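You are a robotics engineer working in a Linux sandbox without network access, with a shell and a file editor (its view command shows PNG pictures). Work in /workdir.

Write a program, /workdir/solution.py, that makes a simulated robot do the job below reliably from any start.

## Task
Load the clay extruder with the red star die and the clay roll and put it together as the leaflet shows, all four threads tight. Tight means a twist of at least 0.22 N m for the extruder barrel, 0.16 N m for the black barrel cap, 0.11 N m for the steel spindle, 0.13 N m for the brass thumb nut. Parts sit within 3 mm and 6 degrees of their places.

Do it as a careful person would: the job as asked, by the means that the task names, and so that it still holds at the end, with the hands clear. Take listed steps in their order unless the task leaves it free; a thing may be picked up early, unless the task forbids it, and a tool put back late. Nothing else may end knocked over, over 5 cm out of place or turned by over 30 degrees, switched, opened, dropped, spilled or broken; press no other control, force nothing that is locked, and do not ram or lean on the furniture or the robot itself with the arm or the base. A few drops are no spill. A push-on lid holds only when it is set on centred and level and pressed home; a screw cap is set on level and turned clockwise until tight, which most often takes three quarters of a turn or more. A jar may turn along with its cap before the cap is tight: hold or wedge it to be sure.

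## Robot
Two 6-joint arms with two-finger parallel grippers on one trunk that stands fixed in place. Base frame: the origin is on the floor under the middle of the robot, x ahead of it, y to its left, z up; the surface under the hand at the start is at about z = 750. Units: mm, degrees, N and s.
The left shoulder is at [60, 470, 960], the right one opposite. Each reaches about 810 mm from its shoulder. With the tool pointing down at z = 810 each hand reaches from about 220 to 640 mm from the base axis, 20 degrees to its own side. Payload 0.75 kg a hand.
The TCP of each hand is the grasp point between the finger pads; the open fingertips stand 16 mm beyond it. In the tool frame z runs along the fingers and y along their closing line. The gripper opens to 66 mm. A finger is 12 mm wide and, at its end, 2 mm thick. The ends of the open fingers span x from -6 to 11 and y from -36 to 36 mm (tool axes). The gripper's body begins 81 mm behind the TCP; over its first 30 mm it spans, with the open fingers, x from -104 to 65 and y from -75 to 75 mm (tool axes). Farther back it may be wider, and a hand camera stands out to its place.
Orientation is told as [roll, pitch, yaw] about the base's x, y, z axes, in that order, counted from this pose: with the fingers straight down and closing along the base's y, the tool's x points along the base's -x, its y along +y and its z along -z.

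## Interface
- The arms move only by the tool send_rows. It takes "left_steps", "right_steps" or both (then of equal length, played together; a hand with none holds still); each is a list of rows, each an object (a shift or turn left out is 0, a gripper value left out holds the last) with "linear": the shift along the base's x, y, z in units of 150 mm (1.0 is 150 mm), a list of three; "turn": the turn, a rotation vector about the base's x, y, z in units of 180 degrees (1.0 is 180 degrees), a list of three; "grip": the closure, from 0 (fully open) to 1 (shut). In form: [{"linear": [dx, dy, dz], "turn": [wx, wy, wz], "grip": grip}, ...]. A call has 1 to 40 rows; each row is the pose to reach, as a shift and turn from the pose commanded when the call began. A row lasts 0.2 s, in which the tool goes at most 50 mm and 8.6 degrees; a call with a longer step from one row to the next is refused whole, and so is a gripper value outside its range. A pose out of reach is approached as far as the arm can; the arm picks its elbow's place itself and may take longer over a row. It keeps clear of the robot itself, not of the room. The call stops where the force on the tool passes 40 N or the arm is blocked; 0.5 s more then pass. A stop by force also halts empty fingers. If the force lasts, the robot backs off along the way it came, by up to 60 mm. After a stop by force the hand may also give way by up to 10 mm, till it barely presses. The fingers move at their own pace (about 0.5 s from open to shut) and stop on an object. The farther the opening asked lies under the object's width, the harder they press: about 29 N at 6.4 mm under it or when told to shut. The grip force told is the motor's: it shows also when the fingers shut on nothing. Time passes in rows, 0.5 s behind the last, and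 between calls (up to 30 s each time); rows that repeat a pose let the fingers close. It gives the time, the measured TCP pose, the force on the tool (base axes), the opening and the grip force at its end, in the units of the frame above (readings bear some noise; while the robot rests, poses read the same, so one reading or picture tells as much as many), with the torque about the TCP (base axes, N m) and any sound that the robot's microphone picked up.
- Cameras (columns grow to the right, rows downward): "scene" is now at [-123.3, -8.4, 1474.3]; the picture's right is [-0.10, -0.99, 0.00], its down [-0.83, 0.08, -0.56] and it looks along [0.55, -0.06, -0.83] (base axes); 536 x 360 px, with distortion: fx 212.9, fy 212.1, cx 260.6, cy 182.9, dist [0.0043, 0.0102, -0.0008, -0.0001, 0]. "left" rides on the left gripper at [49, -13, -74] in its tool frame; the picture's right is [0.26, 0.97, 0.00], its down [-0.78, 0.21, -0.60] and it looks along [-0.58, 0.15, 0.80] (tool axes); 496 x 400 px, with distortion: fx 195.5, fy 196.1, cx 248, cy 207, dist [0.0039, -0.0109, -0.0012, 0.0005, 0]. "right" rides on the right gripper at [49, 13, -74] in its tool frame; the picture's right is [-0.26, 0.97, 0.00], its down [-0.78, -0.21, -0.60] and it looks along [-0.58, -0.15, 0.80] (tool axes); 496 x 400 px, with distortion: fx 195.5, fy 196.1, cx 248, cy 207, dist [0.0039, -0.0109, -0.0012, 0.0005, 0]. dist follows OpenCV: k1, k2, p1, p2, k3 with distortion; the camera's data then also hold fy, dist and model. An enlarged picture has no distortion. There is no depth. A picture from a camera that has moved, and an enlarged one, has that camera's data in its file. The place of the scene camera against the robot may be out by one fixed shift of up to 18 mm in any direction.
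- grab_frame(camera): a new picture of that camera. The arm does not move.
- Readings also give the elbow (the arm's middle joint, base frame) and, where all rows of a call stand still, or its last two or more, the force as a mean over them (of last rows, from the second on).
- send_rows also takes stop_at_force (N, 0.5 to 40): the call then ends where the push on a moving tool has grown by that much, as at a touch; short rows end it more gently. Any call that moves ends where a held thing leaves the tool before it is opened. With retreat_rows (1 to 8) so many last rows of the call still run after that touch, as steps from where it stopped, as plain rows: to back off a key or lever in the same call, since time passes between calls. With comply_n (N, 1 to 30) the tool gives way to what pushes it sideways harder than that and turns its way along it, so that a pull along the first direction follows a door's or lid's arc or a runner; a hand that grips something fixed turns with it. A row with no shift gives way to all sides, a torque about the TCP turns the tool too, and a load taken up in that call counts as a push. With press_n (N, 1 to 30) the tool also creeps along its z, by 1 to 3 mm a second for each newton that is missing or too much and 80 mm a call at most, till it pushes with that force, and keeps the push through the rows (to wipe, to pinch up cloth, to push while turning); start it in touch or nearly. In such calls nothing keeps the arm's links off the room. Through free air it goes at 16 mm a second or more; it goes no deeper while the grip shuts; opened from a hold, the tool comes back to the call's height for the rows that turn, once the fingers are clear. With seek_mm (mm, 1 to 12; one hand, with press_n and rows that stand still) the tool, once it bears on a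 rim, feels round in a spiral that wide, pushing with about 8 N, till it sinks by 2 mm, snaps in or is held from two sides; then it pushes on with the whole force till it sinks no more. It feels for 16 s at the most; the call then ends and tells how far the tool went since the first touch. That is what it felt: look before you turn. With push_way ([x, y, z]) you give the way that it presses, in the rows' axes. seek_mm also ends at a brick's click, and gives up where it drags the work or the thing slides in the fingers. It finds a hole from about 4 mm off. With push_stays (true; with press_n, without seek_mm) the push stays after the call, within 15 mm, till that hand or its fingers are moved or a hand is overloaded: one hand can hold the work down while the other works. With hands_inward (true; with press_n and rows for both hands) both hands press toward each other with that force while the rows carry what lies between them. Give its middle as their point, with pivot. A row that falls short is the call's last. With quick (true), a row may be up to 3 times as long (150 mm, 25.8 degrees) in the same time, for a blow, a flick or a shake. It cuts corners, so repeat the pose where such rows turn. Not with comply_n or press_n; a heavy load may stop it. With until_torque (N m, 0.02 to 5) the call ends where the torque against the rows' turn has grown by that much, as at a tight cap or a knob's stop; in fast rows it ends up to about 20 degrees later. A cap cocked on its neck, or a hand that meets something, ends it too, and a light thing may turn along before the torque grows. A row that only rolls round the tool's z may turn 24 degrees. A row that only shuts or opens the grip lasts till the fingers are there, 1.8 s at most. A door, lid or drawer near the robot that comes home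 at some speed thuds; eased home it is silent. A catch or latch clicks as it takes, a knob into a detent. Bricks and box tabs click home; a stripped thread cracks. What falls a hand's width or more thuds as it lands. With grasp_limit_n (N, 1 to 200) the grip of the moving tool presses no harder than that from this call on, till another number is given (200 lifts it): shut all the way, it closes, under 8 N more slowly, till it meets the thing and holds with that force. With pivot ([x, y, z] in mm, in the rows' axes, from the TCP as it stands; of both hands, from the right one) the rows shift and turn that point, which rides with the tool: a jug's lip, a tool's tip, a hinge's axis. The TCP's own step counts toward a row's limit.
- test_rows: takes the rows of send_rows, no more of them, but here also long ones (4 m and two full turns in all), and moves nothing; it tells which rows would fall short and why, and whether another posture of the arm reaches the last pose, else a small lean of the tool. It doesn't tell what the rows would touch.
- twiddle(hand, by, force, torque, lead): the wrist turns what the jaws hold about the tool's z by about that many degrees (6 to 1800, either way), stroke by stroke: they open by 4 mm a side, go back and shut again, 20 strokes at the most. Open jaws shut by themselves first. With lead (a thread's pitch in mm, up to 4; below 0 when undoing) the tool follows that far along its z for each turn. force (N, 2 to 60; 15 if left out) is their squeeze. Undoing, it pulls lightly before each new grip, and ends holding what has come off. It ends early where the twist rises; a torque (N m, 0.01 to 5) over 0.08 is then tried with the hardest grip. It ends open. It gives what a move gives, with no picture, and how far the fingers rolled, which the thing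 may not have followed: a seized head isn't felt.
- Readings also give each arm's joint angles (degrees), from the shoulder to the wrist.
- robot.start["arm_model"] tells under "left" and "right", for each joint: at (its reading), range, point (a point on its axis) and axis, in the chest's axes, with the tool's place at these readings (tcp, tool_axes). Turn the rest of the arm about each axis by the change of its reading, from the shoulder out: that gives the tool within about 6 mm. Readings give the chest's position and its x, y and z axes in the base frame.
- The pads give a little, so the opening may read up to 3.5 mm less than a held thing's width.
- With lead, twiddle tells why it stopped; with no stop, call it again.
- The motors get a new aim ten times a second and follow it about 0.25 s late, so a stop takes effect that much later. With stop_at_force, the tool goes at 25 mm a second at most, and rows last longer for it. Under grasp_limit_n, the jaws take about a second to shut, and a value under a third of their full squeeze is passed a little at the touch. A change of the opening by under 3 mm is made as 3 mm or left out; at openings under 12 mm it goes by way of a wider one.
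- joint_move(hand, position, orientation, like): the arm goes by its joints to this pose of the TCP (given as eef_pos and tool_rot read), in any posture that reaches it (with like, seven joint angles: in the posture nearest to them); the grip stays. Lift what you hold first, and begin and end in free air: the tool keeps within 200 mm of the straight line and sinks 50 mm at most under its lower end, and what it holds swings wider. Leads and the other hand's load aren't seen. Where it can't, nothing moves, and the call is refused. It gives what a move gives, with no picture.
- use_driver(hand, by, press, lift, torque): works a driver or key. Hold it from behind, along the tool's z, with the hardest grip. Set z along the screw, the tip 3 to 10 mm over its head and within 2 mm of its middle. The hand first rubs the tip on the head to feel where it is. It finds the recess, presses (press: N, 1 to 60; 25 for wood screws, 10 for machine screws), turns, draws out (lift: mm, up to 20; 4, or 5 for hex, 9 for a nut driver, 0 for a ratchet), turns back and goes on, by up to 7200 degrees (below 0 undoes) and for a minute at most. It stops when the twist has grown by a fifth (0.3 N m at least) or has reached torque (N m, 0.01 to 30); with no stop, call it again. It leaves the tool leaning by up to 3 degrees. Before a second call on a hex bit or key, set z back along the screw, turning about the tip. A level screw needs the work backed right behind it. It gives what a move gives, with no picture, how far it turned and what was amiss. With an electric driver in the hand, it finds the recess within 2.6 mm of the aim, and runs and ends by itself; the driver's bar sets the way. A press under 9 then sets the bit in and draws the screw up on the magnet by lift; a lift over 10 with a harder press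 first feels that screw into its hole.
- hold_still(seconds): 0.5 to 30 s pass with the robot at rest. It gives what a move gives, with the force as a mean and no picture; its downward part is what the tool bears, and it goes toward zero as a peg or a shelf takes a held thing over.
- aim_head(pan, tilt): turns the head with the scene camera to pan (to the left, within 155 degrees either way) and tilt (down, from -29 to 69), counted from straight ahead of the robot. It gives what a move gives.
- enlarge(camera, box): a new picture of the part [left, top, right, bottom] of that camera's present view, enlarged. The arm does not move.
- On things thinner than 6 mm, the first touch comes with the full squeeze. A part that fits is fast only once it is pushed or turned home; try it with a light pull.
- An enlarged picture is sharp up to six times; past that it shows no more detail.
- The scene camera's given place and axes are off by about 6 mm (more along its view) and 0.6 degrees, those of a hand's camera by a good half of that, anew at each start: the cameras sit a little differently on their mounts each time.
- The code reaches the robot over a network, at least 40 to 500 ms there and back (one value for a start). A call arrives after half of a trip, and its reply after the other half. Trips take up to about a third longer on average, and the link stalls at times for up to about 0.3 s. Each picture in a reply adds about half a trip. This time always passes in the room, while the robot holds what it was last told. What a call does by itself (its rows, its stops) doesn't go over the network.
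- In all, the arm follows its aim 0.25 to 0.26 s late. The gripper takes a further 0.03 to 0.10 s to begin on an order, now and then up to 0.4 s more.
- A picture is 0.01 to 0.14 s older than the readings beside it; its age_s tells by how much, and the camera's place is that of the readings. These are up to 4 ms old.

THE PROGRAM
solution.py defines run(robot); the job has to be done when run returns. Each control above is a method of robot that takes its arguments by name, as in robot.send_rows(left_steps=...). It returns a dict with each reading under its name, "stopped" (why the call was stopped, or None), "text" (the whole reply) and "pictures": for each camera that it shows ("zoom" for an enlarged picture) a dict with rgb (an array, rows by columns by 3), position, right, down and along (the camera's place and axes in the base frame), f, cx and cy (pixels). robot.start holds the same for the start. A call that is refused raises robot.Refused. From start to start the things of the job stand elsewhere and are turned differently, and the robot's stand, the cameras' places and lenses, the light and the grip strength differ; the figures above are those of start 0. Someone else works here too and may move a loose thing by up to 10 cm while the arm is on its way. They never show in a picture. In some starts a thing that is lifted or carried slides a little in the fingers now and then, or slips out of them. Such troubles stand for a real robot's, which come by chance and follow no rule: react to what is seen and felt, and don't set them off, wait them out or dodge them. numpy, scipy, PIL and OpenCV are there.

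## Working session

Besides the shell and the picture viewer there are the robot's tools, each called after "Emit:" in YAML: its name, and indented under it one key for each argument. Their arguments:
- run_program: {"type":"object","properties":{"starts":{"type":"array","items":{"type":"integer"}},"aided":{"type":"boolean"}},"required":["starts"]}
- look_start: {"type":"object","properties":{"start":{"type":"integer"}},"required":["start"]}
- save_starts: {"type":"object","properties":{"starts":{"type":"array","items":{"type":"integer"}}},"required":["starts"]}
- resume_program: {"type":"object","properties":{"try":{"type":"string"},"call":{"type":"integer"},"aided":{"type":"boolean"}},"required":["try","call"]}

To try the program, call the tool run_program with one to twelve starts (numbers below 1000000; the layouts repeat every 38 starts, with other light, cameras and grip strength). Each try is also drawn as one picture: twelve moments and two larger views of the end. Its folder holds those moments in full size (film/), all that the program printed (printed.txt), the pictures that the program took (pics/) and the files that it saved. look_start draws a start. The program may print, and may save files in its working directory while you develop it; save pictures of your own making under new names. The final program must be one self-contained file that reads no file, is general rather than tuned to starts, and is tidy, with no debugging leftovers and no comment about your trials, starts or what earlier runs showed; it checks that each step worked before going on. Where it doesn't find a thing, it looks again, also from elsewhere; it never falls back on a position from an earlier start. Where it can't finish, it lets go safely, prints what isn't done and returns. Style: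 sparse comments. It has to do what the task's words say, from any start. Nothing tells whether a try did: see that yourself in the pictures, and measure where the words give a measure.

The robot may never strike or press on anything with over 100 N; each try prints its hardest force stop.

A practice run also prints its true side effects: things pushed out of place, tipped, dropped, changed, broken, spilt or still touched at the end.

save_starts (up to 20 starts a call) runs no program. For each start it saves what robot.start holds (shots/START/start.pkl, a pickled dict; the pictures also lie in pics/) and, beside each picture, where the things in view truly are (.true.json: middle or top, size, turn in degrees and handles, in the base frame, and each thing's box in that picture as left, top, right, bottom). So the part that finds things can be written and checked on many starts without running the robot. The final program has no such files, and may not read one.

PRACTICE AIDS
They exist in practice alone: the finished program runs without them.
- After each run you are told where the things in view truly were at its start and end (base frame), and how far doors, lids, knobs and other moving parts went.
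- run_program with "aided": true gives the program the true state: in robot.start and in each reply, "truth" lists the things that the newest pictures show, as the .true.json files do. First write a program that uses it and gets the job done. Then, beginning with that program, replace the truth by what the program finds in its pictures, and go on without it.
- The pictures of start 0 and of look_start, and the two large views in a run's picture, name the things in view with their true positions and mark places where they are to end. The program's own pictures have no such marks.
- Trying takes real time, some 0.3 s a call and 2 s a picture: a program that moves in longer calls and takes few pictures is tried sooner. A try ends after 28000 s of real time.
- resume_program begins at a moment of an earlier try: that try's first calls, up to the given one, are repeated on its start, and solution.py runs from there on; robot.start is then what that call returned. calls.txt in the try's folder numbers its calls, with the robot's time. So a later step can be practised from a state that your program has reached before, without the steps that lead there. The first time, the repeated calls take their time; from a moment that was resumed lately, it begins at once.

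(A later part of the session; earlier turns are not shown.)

```bash
cd /workdir/dev; cat src/40_parts.py src/50_room.py src/60_survey.py
```

```text
# ---------------------------------------------------------------- the parts, each with z up as assembled

class Grip:
    """The fingers close along the part's y, on its point (x, 0, height), and their tips reach beyond that point."""

    def __init__(self, width, height, reach, pitch, x=0.0, cost=0.0):
        self.width, self.pitch, self.cost = width, pitch, cost
        self.point = np.array([x, 0.0, height])
        self.tool = (pose(self.point) @ spin(1, pitch) @ TOOL_DOWN
                     @ shift(-2.5 * abs(np.sin(np.radians(pitch))), 0, reach - FINGER_TIP))


class Kind:
    def __init__(self, name, shape, colour, rests, grips=(), period=0, squeeze=200.0):
        self.name, self.shape, self.colour, self.grips = name, shape, colour, grips
        self.period, self.squeeze = period, squeeze
        self.rests = [self.resting(tilt) for tilt in rests]
        self.turns = spin(2, np.arange(0, 360, period or 15))

    def resting(self, tilt):
        T = spin(1, tilt) @ pose(-self.shape.middle)
        return shift(z=-carry(T, self.shape.corners)[:, 2].min()) @ T


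def grips(width, height, reach, pitches, cost=0.0, x=0.0, best=0):
    """A fan of grips; leaning ones sit higher, so that the fingertips stay level."""
    return [Grip(width, height + 3 * abs(np.sin(np.radians(2 * pitch))), reach, pitch, x,
                 cost + abs(abs(pitch) - best) / 30) for pitch in pitches]


FINGER_TIP = 16.0
FROM_ABOVE = (0, -15, 15, -28, 28, -40, -52)
LEANING = (-28, -40, -52)
ACROSS = (-90, 90, -75, 75, -60, 60, -105, 105, -120, 120)
FROM_BELOW = (180, 160, -160, 135, -135)

STAND = Kind("stand", Shape(
    [(20, 60, 74), (7, 12, 50, 49), (7, 12, 50, -49)],
    [(-79.5, 79.5, -59.5, 59.5, 0, 12), (-59.5, 59.5, -27.7, 27.7, 50, 60), (29, 33, -40, 40, 12, 16),
     (-33, -29, -40, 40, 12, 16), (-33, 33, 43, 47, 12, 21)],
    [circle(11.7, 74), circle(10.2, 72.5)]), "green", [0], grips(56, 53, 9, FROM_ABOVE), 180)
DIE = Kind("red star die", Shape([(18.6, 8, 18), (9.6, 0, 8)]), "red", [0, 180, 90, 42],
           grips(37, 12.5, 5, FROM_ABOVE) + grips(37, 13, 7, ACROSS + FROM_BELOW, 2, best=90))
BARREL = Kind("barrel", Shape([(26, 0, 26), (18, 26, 92)], marks=[circle(20.9, 0), circle(15, 92)]), "grey",
              [97, 0, 180], grips(36, 50, 10, ACROSS, best=80) + grips(36, 72, 10, ACROSS, 0.7, best=80)
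              + grips(36, 78, 10, FROM_ABOVE, 0.5))
CLAY = Kind("clay roll", Shape([(13.9, 2, 54), (12, 0, 56)], marks=[circle(12, 0), circle(12, 56)], rims=False),
            "clay", [0, 90], grips(28, 48, 6, FROM_ABOVE) + grips(28, 38, 8, ACROSS, 1, best=75), squeeze=4.0)
PISTON = Kind("piston", Shape([(14.5, 0, 12), (7, 12, 24)]), "brass", [0, 90, 112, 180],
              grips(14, 18.5, 5, FROM_ABOVE) + grips(29, 7, 7, ACROSS + FROM_BELOW, 2, best=90))
CAP = Kind("barrel cap", Shape([(23.9, 0, 33), (10.9, 33, 40)], marks=[circle(6.8, 40), circle(18.8, 0)]), "black",
           [0, 90, 180], grips(48, 22, 9, FROM_ABOVE) + grips(48, 18, 10, ACROSS + FROM_BELOW, 2, best=90))
SPINDLE = Kind("spindle", Shape([(4.5, 0, 37), (14.9, 37, 49), (5.6, 49, 59), (2.9, 59, 72)]), "grey", [90, -90],
               grips(30, 43, 8, ACROSS + (-45, 45), best=75))
HANDLE = Kind("handle bar", Shape(blocks=[(-54.7, 54.7, -10.7, 10.7, 0, 12)], marks=[rectangle(-5.3, 5.3, -5.3, 5.3, 12)]),
              "orange", [0], grips(22, 7, 5, FROM_ABOVE) + grips(22, 7, 5, LEANING, 2, -18) + grips(22, 7, 5, LEANING, 5, -36), 180)
NUT = Kind("thumb nut", Shape([(13.2, 0, 13)], marks=[circle(3.2, 13), circle(3.2, 0)]), "brass", [0, 90],
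           grips(27, 7.5, 5, FROM_ABOVE) + grips(27, 6.5, 7, ACROSS, 2, best=90))
SLIDE = Kind("catch slide", Shape(blocks=[(-54.8, 54.8, -26.8, 26.8, 0, 15.5)], marks=[rectangle(-51.5, 51.5, -23.5, 23.5, 16)]),
             "white", [0], grips(54, 10.5, 5, LEANING, x=-46) + grips(54, 9, 5, FROM_ABOVE), 180)
BLUE_DIE = Kind("blue die", DIE.shape, "blue", [0])
YELLOW_DIE = Kind("yellow die", DIE.shape, "brass", [0])


# ---------------------------------------------------------------- what is in the way

def loft(near, far):
    """Corners between two rectangles, each (x0, x1, y0, y1, z)."""
    return np.array([[(x, y, r[4]) for x in r[:2] for y in r[2:4]] for r in (near, far)], float).reshape(8, 3)


def lattice(corners, step):
    """Points over the faces of a loft."""
    box = corners.reshape(2, 2, 2, 3)
    counts = [int(norm(np.diff(box, axis=k)).max() / step) + 2 for k in range(3)]
    t = np.stack(np.meshgrid(*(np.linspace(0, 1, n) for n in counts)), -1).reshape(-1, 3)
    t = t[((t == 0) | (t == 1)).any(1)]
    a, b, c = (np.c_[1 - t[:, k], t[:, k]] for k in range(3))
    return np.einsum("ni,nj,nk,ijkd->nd", a, b, c, box)


FINGER_LOFTS = [loft((-3.5, 8.5, 0, 2, 16), (-13, 23, 0, 14, -44)), loft((-13, 23, 0, 14, -44), (-19, 42, 0, 25, -81))]
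BODY_LOFTS = [loft((-30, 35, -75, 75, -81), (-30, 35, -75, 75, -125)), loft((-104, -30, -30, 30, -81), (-104, -30, -30, 30, -145)),
              loft((35, 66, -35, 35, -66), (35, 70, -35, 35, -115)), loft((-40, 40, -42, 42, -125), (-35, 35, -35, 35, -235))]
FINGERS = [Solid([corners * [1, side, 1] for corners in FINGER_LOFTS]) for side in (1, -1)]
BODY = Solid(BODY_LOFTS)
FINGER_POINTS = np.r_[lattice(FINGER_LOFTS[0], 9), lattice(FINGER_LOFTS[1], 20)]
BODY_POINTS = np.concatenate([lattice(corners, 30) for corners in BODY_LOFTS])
FOREARM_SOLID = Solid([block_corners(-32, 32, -32, 32, -30, FOREARM)])
LEAFLET_FOOT = Shape(blocks=[(0, 2, -210, 210, 0, 45)], rims=False, marks=[
    segment((0, -210, 0), (0, 210, 0)), segment((0, -210, 0), (0, -210, 45)), segment((0, 210, 0), (0, 210, 45))])
LEAFLET = Solid([loft((-6, 200, -218, 218, 0), (122, 200, -218, 218, 272))])


def finger_screens(tool, width):
    return [(finger, tool @ shift(y=side * width / 2)) for finger, side in zip(FINGERS, (1, -1))]


def hand_points(width):
    """Points over the gripper in the tool frame, and the room that each needs."""
    finger = FINGER_POINTS + [0, width / 2, 0]
    points = np.r_[finger, finger * [1, -1, 1], BODY_POINTS]
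    return points, np.minimum(0.08 * (FINGER_TIP - points[:, 2]), 10)


class Room:
    """The furniture and the places of the things."""

    def __init__(self, frame, arms):
        self.frame, self.arms = frame, arms
        self.ground = [(Solid([block_corners(-200, 900, -900, 900, -90, TABLE_Z - BOARD_Z)]), frame),
                       (Solid([block_corners(-160, 160, -400, 400, -20, 0)]), frame)]
        self.fixed = [(Solid([block_corners(-300, 205, -700, 700, 600, 840)]), np.eye(4)),
                      (Solid([drum_corners(13, 0, 16)]), frame @ shift(100, -260))]
        self.places = {}

    def floor(self, points):
        on_board = (np.abs(carry(inv(self.frame), points)[..., :2]) < BOARD_HALF).all(-1)
        return np.where(on_board, BOARD_Z, TABLE_Z)

    def over_edge(self, point, within):
        """The way off the board, if its edge is that near."""
        local = carry(inv(self.frame), point)[:2]
        beyond = np.abs(local) - BOARD_HALF
        axis = beyond.argmax()
        return np.sign(local[axis]) * self.frame[:3, axis] if abs(beyond[axis]) < within else None

    def things(self, but=()):
        return [(kind.shape, T) for kind, T in self.places.items() if kind not in but]

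    def obstacles(self, arm, but=(), parked=False):
        solids = self.ground + self.fixed + self.things(but)
        for other in self.arms:
            if other is not arm and not parked:
                solids += finger_screens(other.tool, other.width) + [(BODY, other.tool)]
                solids.append((FOREARM_SOLID, other.base() @ links(other.side, other.joints)[1]))
        return solids

    @staticmethod
    def gaps(points, needs, solids, most=30.0):
        """The least room to spare for each set of points."""
        spare = np.full(points.shape[:-1], most)
        for solid, T in solids:
            local = carry(inv(T), points)
            near = ((local > solid.corners.min(0) - most) & (local < solid.corners.max(0) + most)).all(-1)
            if near.any():
                spare[near] = np.minimum(spare[near], solid.gap(local[near]))
        return (spare - needs).min(-1)

    def arm_gaps(self, arm, q, width, solids, load=None):
        _, elbow, wrist, tool = (arm.base() @ T for T in links(arm.side, np.atleast_2d(q)))
        points, needs = hand_points(width)
        if load is not None:
            points, needs = np.r_[points, load], np.r_[needs, np.zeros(len(load))]
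        points = np.einsum("nij,pj->npi", tool[:, :3, :3], points) + tool[:, None, :3, 3]
        forearm = np.stack([wrist[:, :3, 3] * (1 - t) + elbow[:, :3, 3] * t for t in (0.2, 0.4, 0.6)], 1)
        return np.minimum(self.gaps(points, needs, solids), self.gaps(forearm, 30.0, solids, 60.0))

    def route(self, arm, goal):
        """Postures by which the arm gets there without touching anything."""
        start, solids, load = arm.joints, self.obstacles(arm), arm.load()
        ends = self.arm_gaps(arm, [start, goal], arm.width, solids, load)

        def clear(a, b):
            q = np.linspace(a, b, int(np.max(np.abs(b - a) / [1.5, 1.5, 1.5, 4, 4, 7])) + 2)
            where = forward(arm.side, q)[:, :3, 3]
            wanted = np.minimum(*(gap - 1.5 + 0.1 * norm(where - forward(arm.side, end)[:3, 3])
                                  for gap, end in zip(ends, (start, goal))))
            return (self.arm_gaps(arm, q, arm.width, solids, load) >= np.minimum(wanted, 14)).all()

        def raised(q, lift):
            q = q - np.array([0, lift, 0, 0, 0, 0])
            return np.clip(q, JOINT_LOW + 3, JOINT_HIGH - 3)

        ways = [[]] + [[raised((start + goal) / 2, lift)] for lift in (8, 16)]
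        ways += [[raised(start, lift), raised(goal, lift)] for lift in (8, 16, 28, 42)]
        home = arm.home
        for lift in (0, 12):
            ways.append([raised(start, lift), np.r_[start[0], home[1:]], np.r_[goal[0], home[1:]], raised(goal, lift)])
        for way in ways:
            stops = [start] + way + [goal]
            if all(clear(a, b) for a, b in zip(stops, stops[1:])):
                return [b for a, b in zip(stops, stops[1:]) if np.abs(a - b).max() > 0.01]
        raise Trouble(f"no free way for the {arm.name} arm")


def within_limits(q, margin=3.0):
    with np.errstate(invalid="ignore"):
        return ((q > JOINT_LOW + margin) & (q < JOINT_HIGH - margin)).all(-1)


# ---------------------------------------------------------------- finding the things with the scene camera

def paints(rgb, wood):
    light, red, yellow = (a - b for a, b in zip(tones(cv2.GaussianBlur(rgb, (0, 0), 0.7)), tones(wood)))
    neutral = (yellow < -0.12) & (red > -0.26) & (red < 0.05)
    masks = {"green": (red < -0.4) & (yellow > -0.25),
             "red": (red > 0.1) & (yellow < -0.2),
             "clay": (red > 0.13) & (yellow > -0.22) & (yellow < 0.1),
             "orange": (red > 0.12) & (yellow > 0.06) & (red > 0.6 * yellow),
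             "brass": (yellow > 0.18) & (red < 0.6 * yellow) | (red < -0.1) & (red > -0.33) & (yellow > 0) & (light > 0.1),
             "black": (light < -0.6) & (yellow < -0.05) & (red > -0.27) & (red < 0.05) & (rgb.max(2) > 0),
             "white": neutral & (light > -0.05),
             "paper": (yellow < -0.08) & (red > -0.24) & (light > -0.4),
             "grey": neutral & (light > -1.1),
             "blue": yellow < -0.6}
    return {name: mask.astype(np.float32) for name, mask in masks.items()}


def footprint(view, solid, T, grow=0):
    mask = np.zeros(view.size[::-1], np.uint8)
    for piece in solid.pieces:
        uv = np.clip(view.project(carry(T, piece)), -9999, 9999)
        cv2.fillConvexPoly(mask, cv2.convexHull(uv.round().astype(np.int32)), 1)
    return cv2.dilate(mask, np.ones((2 * grow + 1,) * 2, np.uint8)) > 0


def top_view(tiles, frame, low=(-260, -560), high=(340, 560)):
    """The tiles joined into one view straight down, at a pixel a millimetre on the board."""
    eye, axes = carry(inv(frame), tiles[0].eye), frame[:3, :3].T
    view = View({"rgb": np.zeros((high[0] - low[0], high[1] - low[1], 3), np.uint8), "f": eye[2],
                 "cx": high[1] - eye[1], "cy": high[0] - eye[0], "position": tiles[0].eye,
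                 "right": -axes[1], "down": -axes[0], "along": -axes[2]})
    y, x = np.meshgrid(high[1] - np.arange(view.size[0]), high[0] - np.arange(view.size[1]))
    grid, best = carry(frame, np.stack([x, y, 0 * x], -1)), np.zeros(x.shape)
    for tile in tiles:
        uv = tile.project(grid)
        better = tile.margin(uv) > best
        view.rgb[better], best[better] = tile.sample(uv)[better], tile.margin(uv)[better]
    return view


class Survey:
    """Finds things by colour and outline in one view."""

    ORDER = (STAND, SLIDE, HANDLE, BLUE_DIE, YELLOW_DIE, DIE, CLAY, CAP, BARREL, NUT, PISTON, SPINDLE)

    def __init__(self, room, view, wood):
        self.room, self.view = room, view
        self.paints = paints(view.rgb, wood)
        self.screens = []
        v, u = np.indices(view.size[::-1])
        rays = np.dstack([(np.dstack([u, v]) - view.centre) / view.focal, np.ones(u.shape)]) @ view.pose[:3, :3].T
        ground = carry(inv(room.frame), view.eye + rays * (TABLE_Z - view.eye[2]) / np.minimum(rays[..., 2:], -0.01))
        self.open = (erode(view.rgb.max(2) > 0, 9) & (ground[..., 0] > -200) & (ground[..., 0] < 340)
                     & (np.abs(ground[..., 1]) < np.minimum(530, 630 + ground[..., 0])))
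        for solid, T in room.fixed[1:]:
            self.explain(solid, T)

    def explain(self, solid, T):
        self.screens.append((solid, T))
        self.open &= ~footprint(self.view, solid, T, 3)
        covered = footprint(self.view, solid, T, 1)
        for paint in self.paints.values():
            paint[covered] = 0

    def find_leaflet(self):
        lean = spin(1, 26)
        poses = [self.room.frame @ pose((225, 0, TABLE_Z - BOARD_Z), (0, 0, yaw)) @ lean for yaw in np.arange(-14, 14.1, 1)]
        found = search(LEAFLET_FOOT, poses, self.view, (), 90, 2, self.paints["paper"])
        place = found[0][1] @ inv(lean)
        self.room.fixed.append((LEAFLET, place))
        self.explain(LEAFLET, place)

    def grounded(self, shape, T):
        """Slides the pose along the line of sight till it rests."""
        ray = carry(T, shape.middle) - self.view.eye
        moves = np.outer(np.arange(-40, 80, 0.5), ray / ray[2])
        points = carry(T, np.r_[shape.edges[::2, :3], shape.corners]) + moves[:, None]
        return pose(moves[(points[..., 2] > self.room.floor(points) - 0.3).all(1).argmax()]) @ T

    def guesses(self, kind, spot, rests):
        upright = [abs(rest[2, 2]) > 0.99 and not kind.period for rest in rests]
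        turns = [spin(2, yaw) @ rest for rest, plain in zip(rests, upright)
                 for yaw in ([0] if plain else np.arange(0, 360 if kind is STAND else kind.period or 360, 6))]
        poses = [pose(spot - carry(T, kind.shape.middle)) @ T for T in turns]
        outward = self.room.over_edge(spot, min(kind.shape.radius, 30))
        if outward is not None and kind is not STAND:
            tipped = [T for T in poses if abs(T[2, 2]) > 0.99 and not kind.period]
            poses += [nudged(T, turn=np.cross(UP, outward) * tilt, about=spot) for T in tipped for tilt in (-10, 15, 30, 45)]
        return poses

    def judge(self, kind, T):
        """Refines a guess; gives how well the picture bears it out, and the pose."""
        shape = kind.shape
        tilt = 0.2 if self.room.over_edge(carry(T, shape.middle), shape.radius / 1.5) is None else 8
        T = self.grounded(shape, T)
        T, support = fit_shape(shape, T, [(self.view, self.screens)], (tilt, tilt, 6, 5, 5, 0.3), (4, 2.5, 1.6))
        T = self.grounded(shape, T) if kind is not STAND else T
        skin = carry(T, shape.skin)
        free = in_sight(self.view, skin, self.screens)
        if free.mean() < 0.25:
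            return 0.0, T
        colour = self.view.sample(self.view.project(skin[free])[None], self.paints[kind.colour]).mean()
        body, halo = footprint(self.view, shape, T, 2), footprint(self.view, shape, T, 6)
        spill = self.paints[kind.colour][halo & ~body].mean()
        return support * (0.3 + 0.7 * min(1.3 * colour, 1)) * (1 - spill) * min(free.mean() + 0.4, 1), T

    def spots(self, kind, count):
        """Middles of clusters of edges, those of the right colour first."""
        size = int(1.4 * kind.shape.radius * pixels_per_mm(self.view, self.room.frame[:3, 3])) | 1
        ways = [cv2.blur(field * (field > 0.3) * self.open, (size, size)) for field in edge_fields(self.view)]
        rounded = sum(ways) - np.abs(sum(way * np.exp(0.25j * np.pi * k) for k, way in enumerate(ways))) / 0.8
        paint = cv2.blur(self.paints[kind.colour] * self.open, (size, size))
        density = cv2.GaussianBlur(np.sqrt(np.maximum(rounded + 0.2 * sum(ways), 0)) * (paint + 0.06), (0, 0), size / 6)
        for _ in range(count):
            _, peak, _, uv = cv2.minMaxLoc(density)
            if peak < 0.003:
                break
            cv2.circle(density, uv, size, 0, -1)
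            ray = self.view.ray(np.array(uv))
            yield self.view.eye + ray * (BOARD_Z + kind.rests[0][2, 3] + (kind.rests[0] @ np.r_[kind.shape.middle, 0])[2]
                                         - self.view.eye[2]) / ray[2]

    def find(self, kind, last=None):
        best = (0.0, None) if last is None else self.judge(kind, last)
        for rests in (kind.rests[:1], kind.rests[1:]):
            for spot in self.spots(kind, 6) if rests and best[0] < 0.72 else ():
                found = search(kind.shape, self.guesses(kind, spot, rests), self.view, (), 10 + kind.shape.radius / 3, 2,
                               self.paints[kind.colour])
                best = max([best] + [self.judge(kind, T) for _, T in found[:6 if kind is STAND else 3]], key=lambda pair: pair[0])
        return best
```

```bash
cd /workdir/dev; cat src/70_hands.py
```

```text
# ---------------------------------------------------------------- looking, reaching and gripping

def awkwardness(q):
    """What a posture costs; infinite where the arm cannot hold it well."""
    with np.errstate(invalid="ignore", divide="ignore"):
        cost = np.abs(q[..., 3]) / 120 + np.abs(q[..., 5]) / 240 + 25 / np.abs(q[..., 4]) + 25 / (q[..., 2] - 12)
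        return np.where(within_limits(q, 7) & (np.abs(q[..., 4]) > 12) & (q[..., 2] > 22), cost, np.inf)


def opening(grip):
    return min(Arm.OPEN, grip.width + 16)


def nearest_turn(tools, T):
    return tools[np.einsum("nij,ij->n", tools[:, :3, :3], T[:3, :3]).argmax()]


def raised_by(tools, height, back=0.0):
    """Tool poses drawn back along the fingers and lifted within the plane between them."""
    closing = tools[..., :3, 1]
    moved = tools.copy()
    moved[..., :3, 3] += height * unit(UP - closing * closing[..., 2:]) - back * tools[..., :3, 2]
    return moved


class Stance:
    """Tool poses that an arm can take one after the other, with the postures for them."""

    def __init__(self, arm, grip, cost, tools, joints):
        self.arm, self.grip, self.cost, self.tools, self.joints = arm, grip, cost, tools, joints


class Hands:
    """What both arms do with the things in the room."""

    def __init__(self, robot):
        self.link = Link(robot)
        self.head = Head(self.link)
        self.arms = Arm(self.link, "left"), Arm(self.link, "right")
        self.board = self.room = None
        self.built = []

    def start(self):
        for arm in self.arms:
            arm.swing(arm.home)
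        self.link.call("aim_head", pan=0, tilt=50)
        self.board = Board(self.head)
        self.room = Room(self.board.frame, self.arms)
        self.survey(self.board.tiles)
        for arm in self.arms:
            self.calibrate(arm)
            self.park(arm)

    def calibrate(self, arm):
        """The hand's camera finds itself over the board from many postures."""
        across = (self.board.frame[1, 3] - shoulder(arm.side)[1]) * -arm.side
        for reach, swing, z, tilt, lean, roll in (
                (400, 35, 950, 0, 0, 0), (480, 50, 940, -25, 0, 70), (430, 25, 930, 10, 15, -80),
                (500, 45, 960, 0, -15, 150), (620, 55, 940, -40, 0, -150), (520, 30, 920, -15, 25, 30),
                (450, 55, 930, -10, -25, -40), (500, 45, 915, 0, 0, -130), (600, 50, 930, -40, -10, 110),
                (560, 45, 950, -55, 0, 175), (540, 35, 940, -35, 0, 0), (470, 45, 950, -20, 10, -10)):
            out = pose(shoulder(arm.side) * [1, 1, 0], (0, 0, -arm.side * (swing + (across - 470) / 12)))
            tool = out @ shift(reach, 0, z) @ spin(1, tilt) @ spin(0, arm.side * lean) @ TOOL_DOWN @ spin(2, arm.side * roll)
            q = np.clip(arm.postures(tool)[0], JOINT_LOW + 8, JOINT_HIGH - 8)
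            if np.isfinite(q).all() and self.room.arm_gaps(arm, q, arm.width, self.room.obstacles(arm))[0] > 14:
                self.go(arm, q)
                arm.rest()
                found = self.board.locate(arm.wide(), len(arm.sightings) < 3)
                note("cal", arm.name, None if found is None else np.r_[turn_between(arm.camera_now(), found[0]), found[0][:3, 3] - arm.camera_now()[:3, 3]])
                if found is not None:
                    arm.learn(*found)
        if len(arm.sightings) < 5:
            raise Trouble(f"the {arm.name} camera cannot find itself over the board")

    def survey(self, tiles=None):
        """Finds all the loose things, and at first the stand and the leaflet too."""
        if tiles is None:
            for arm in self.arms:
                self.park(arm)
            tiles = self.board.tiles_of(self.head)
        survey = Survey(self.room, top_view(tiles, self.board.frame), self.board.colour)
        if not self.built:
            survey.find_leaflet()
        for kind in self.built:
            survey.explain(kind.shape, self.room.places[kind])
        for kind in Survey.ORDER:
            if kind not in self.built:
                score, place = survey.find(kind, self.room.places.pop(kind, None))
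                note("survey", kind, score, place)
                if score > 0.25:
                    self.room.places[kind] = place
                    survey.explain(kind.shape, place)
        self.built = self.built or [STAND]

    def park(self, arm):
        if np.abs(arm.joints - arm.home).max() > 8:
            self.go(arm, arm.home)

    def make_way(self, arm):
        for other in self.arms:
            if other is not arm:
                self.park(other)

    def stance(self, arm, grip, paths, solids, extra=0.0, width=None, load=None):
        """The best of these paths of tool poses, or None."""
        q = np.moveaxis(arm.postures(paths), 2, 1)
        cost = awkwardness(q).max(-1) + np.reshape(extra, (-1, 1))
        with np.errstate(invalid="ignore"):
            cost[~(np.abs(np.diff(q, axis=2)).max((2, 3), initial=0) < 50)] = np.inf
        best = None
        for index in zip(*np.unravel_index(np.argsort(cost, axis=None), cost.shape)):
            if cost[index] >= (np.inf if best is None else best.cost):
                break
            gap = self.room.arm_gaps(arm, q[index], width or opening(grip), solids, load).min()
            total = cost[index] + 0.5 * max(3 - gap, 0) + 3 * max(-gap, 0)
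            if gap > -3 and (best is None or total < best.cost):
                best = Stance(arm, grip, total, paths[index[0]], q[index])
        return best

    def go(self, arm, q):
        for stop in self.room.route(arm, q):
            if arm.swing(stop)["stopped"]:
                raise Trouble(f"the {arm.name} arm was stopped on its way")

    def screens(self, arm, but=(), tool=None):
        tool = arm.tool if tool is None else tool
        solids = finger_screens(tool, arm.width) + self.room.things(but)
        if arm.held is not None and arm.held[0] not in but:
            solids.append((arm.held[0].shape, tool @ arm.held[1]))
        return solids

    def look(self, arm, kind, guesses, span, spread, focus=None, across=UP):
        """Fits a thing in an enlarged picture of the hand's camera: (support, pose)."""
        shape = kind.shape
        points = carry(guesses[0], shape.corners if focus is None else focus)
        arm.rest()
        view = arm.close_up(np.concatenate([points + span * d for d in np.r_[np.eye(3)[:2], -np.eye(3)[:2]]]))
        if view is None:
            return 0.0, guesses[0]
        screens = self.screens(arm, [kind])
        found = [T for _, T in search(shape, guesses, view, screens, span, 0.6, across=across)[:3]]
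        fits = [fit_shape(shape, T, [(view, screens)], spread, (2.5, 1.5, 0.8, 0.4)) for T in found + [guesses[0]]]
        T, support = max(fits, key=lambda fit: fit[1])
        return support, T

    def viewpoint(self, arm, kind, T, focus, near):
        """A posture close to the given one from which the hand's camera sees that part of the thing."""
        middle = carry(T, focus.mean(0))
        edges = kind.shape.edges[:, :3]
        edges = carry(T, edges[((edges >= focus.min(0)) & (edges <= focus.max(0))).all(1)][::3])
        facing = heading(arm.tool_at(near)[:3, 2] + 0.1 * unit(middle - shoulder(arm.side)))
        tools = []
        for turn, down, aside, low, distance in itertools.product(
                (0, -25, 25), (25, 40, 55), (0, -30, 30), (0, 15, 28), (105, 140, 190)):
            sight = spin(2, facing + turn)[:3, :3] @ spin(1, down)[:3, 0]
            level = spin(2, facing + turn + aside) @ spin(1, down - low - 53) @ TOOL_DOWN
            tools.append(pose(middle - sight * distance - level[:3, :3] @ arm.mount[:3, 3]) @ level)
        tools = np.array(tools)
        q = arm.postures(tools)
        cost = awkwardness(q) + np.nan_to_num(np.abs(q - near) @ [2, 2, 2, 1, 1, 1]) / 100
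        cost += norm(tools[:, :3, 3] - middle)[:, None] / 60
        solids, lens, best = self.room.obstacles(arm), copy.copy(arm.lens), (np.inf, None)
        for index in zip(*np.unravel_index(np.argsort(cost, axis=None), cost.shape)):
            if cost[index] >= best[0]:
                break
            tool = tools[index[0]]
            lens.pose = tool @ arm.mount
            if lens.margin(lens.project(middle)) < 45:
                continue
            total = cost[index] + 8 * (1 - in_sight(lens, edges, self.screens(arm, [kind], tool)).mean())
            if total < best[0] and self.room.arm_gaps(arm, q[index], arm.width, solids, arm.load())[0] > 8:
                best = (total, q[index])
        if best[1] is None:
            raise Trouble(f"no place from which to look at the {kind.name}")
        return best[1]

    def pickings(self, arm, grip, kind, place, solids):
        tools = place @ kind.turns @ grip.tool
        paths = np.stack([raised_by(tools, 20, 40), raised_by(tools, 12), tools], 1)
        return self.stance(arm, grip, paths, solids, angle_between(tools[:, :3, 2], -UP) / 60)

    def sight(self, arm, kind, span=14.0):
        """Finds a loose thing anew with the hand's camera."""
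        place = self.room.places[kind]
        middle = carry(place, kind.shape.middle)
        upright = abs(place[2, 2]) > 0.7
        outward = self.room.over_edge(middle, kind.shape.radius + 5)
        guesses = [nudged(place, turn=(0, 0, yaw), about=middle)
                   for yaw in ((0,) if upright and not kind.period else (0, -3, 3, -6, 6, -10, 10))]
        if outward is not None and upright and not kind.period:
            level = nudged(place, turn=turn_onto(place[:3, 2] * np.sign(place[2, 2]), UP), about=middle)
            guesses += [nudged(level, turn=np.cross(UP, outward) * tilt, about=middle) for tilt in range(-8, 50, 6)]
        tilt = 0.3 if upright and outward is None else 5
        return self.look(arm, kind, guesses, span, (tilt, tilt, 4, 5, 5, 0.6 if outward is None else 3))

    def pick(self, kind, stance):
        arm, grip = stance.arm, stance.grip
        self.make_way(arm)
        arm.grip(opening(grip))
        self.go(arm, stance.joints[0])
        support, place = self.sight(arm, kind)
        if support < 0.45:
            raise Trouble(f"the {kind.name} is not where it was")
        self.room.places[kind] = place
        tool = nearest_turn(place @ spin(2, np.arange(0, 360, kind.period or 1)) @ grip.tool, stance.tools[-1])
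        arm.line(raised_by(tool, 18))
        arm.settle(raised_by(tool, 12), 1.0, loose=UP)
        arm.line(raised_by(tool, 3), 5)
        arm.settle(tool, 0.9)
        arm.grip(0, grasp_limit_n=kind.squeeze)
        note("shut", arm.width, arm.reading("gripper_force"))
        arm.held = (kind, inv(arm.tool) @ self.room.places.pop(kind))
        arm.line(nudged(tool, (0, 0, 50)), 8)
        self.check_hold(arm, grip)

    def check_hold(self, arm, grip):
        """Measures how the thing sits in the fingers."""
        kind, hold = arm.held
        arm.rest()
        tool = arm.tool
        guesses = [nudged(tool @ hold, turn=tool[:3, 1] * angle, about=tool[:3, 3]) for angle in (0, -4, 4, -9, 9)]
        support, place = self.look(arm, kind, guesses, 5, (4, 4, 4, 2, 2, 2), across=arm.camera_now()[:3, 2])
        arm.held = (kind, inv(arm.tool) @ place)
        note("hold", arm.width, carry(arm.held[1], grip.point) - carry(inv(grip.tool), grip.point), turn_between(inv(grip.tool), arm.held[1]))

    def let_go(self, arm, width, back=45.0):
        arm.relax()
        if arm.held is not None:
            self.room.places[arm.held[0]] = arm.tool @ arm.held[1]
        arm.grip(width, grasp_limit_n=200)
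        arm.held = None
        arm.line(raised_by(arm.tool, 20, back), 8, touching=True)

    def put_down(self, stance):
        arm = stance.arm
        kind, hold = arm.held
        place = stance.tools[-1] @ inv(stance.grip.tool)
        tool = nearest_turn(place @ spin(2, np.arange(0, 360, kind.period or 1)) @ inv(hold), stance.tools[-1])
        self.go(arm, arm.posture_near(nudged(tool, (0, 0, 35)), stance.joints[-1]))
        self.check_hold(arm, stance.grip)
        arm.line(nudged(tool, (0, 0, 14)), 8)
        arm.settle(nudged(tool, (0, 0, 8)), 1.5, loose=UP)
        for _ in range(3):
            arm.line(nudged(tool, (0, 0, -1.5)), 3, touching=True)
            if arm.tool[2, 3] < tool[2, 3] + 1:
                break
        self.let_go(arm, opening(stance.grip))

    def free_spots(self, kind, count):
        """Places on the board with room around them, handy for both arms."""
        spots = carry(self.board.frame, plane_grid(BOARD_HALF - 35, 25.0, 12.0).reshape(-1, 3))
        solids = self.room.fixed + self.room.things([kind])
        room = self.room.gaps(spots[:, None], 0.0, solids, 120.0) - kind.shape.radius
        reach = np.maximum(*(norm((spots - shoulder(arm.side))[:, :2]) for arm in self.arms))
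        cost = np.where(room > 5, reach - 3 * np.minimum(room, 45), np.inf)
        for _ in range(count):
            if np.isfinite(cost).any():
                spot = spots[cost.argmin()]
                cost[norm(spots - spot) < 60] = np.inf
                yield spot - [0, 0, 12]
```

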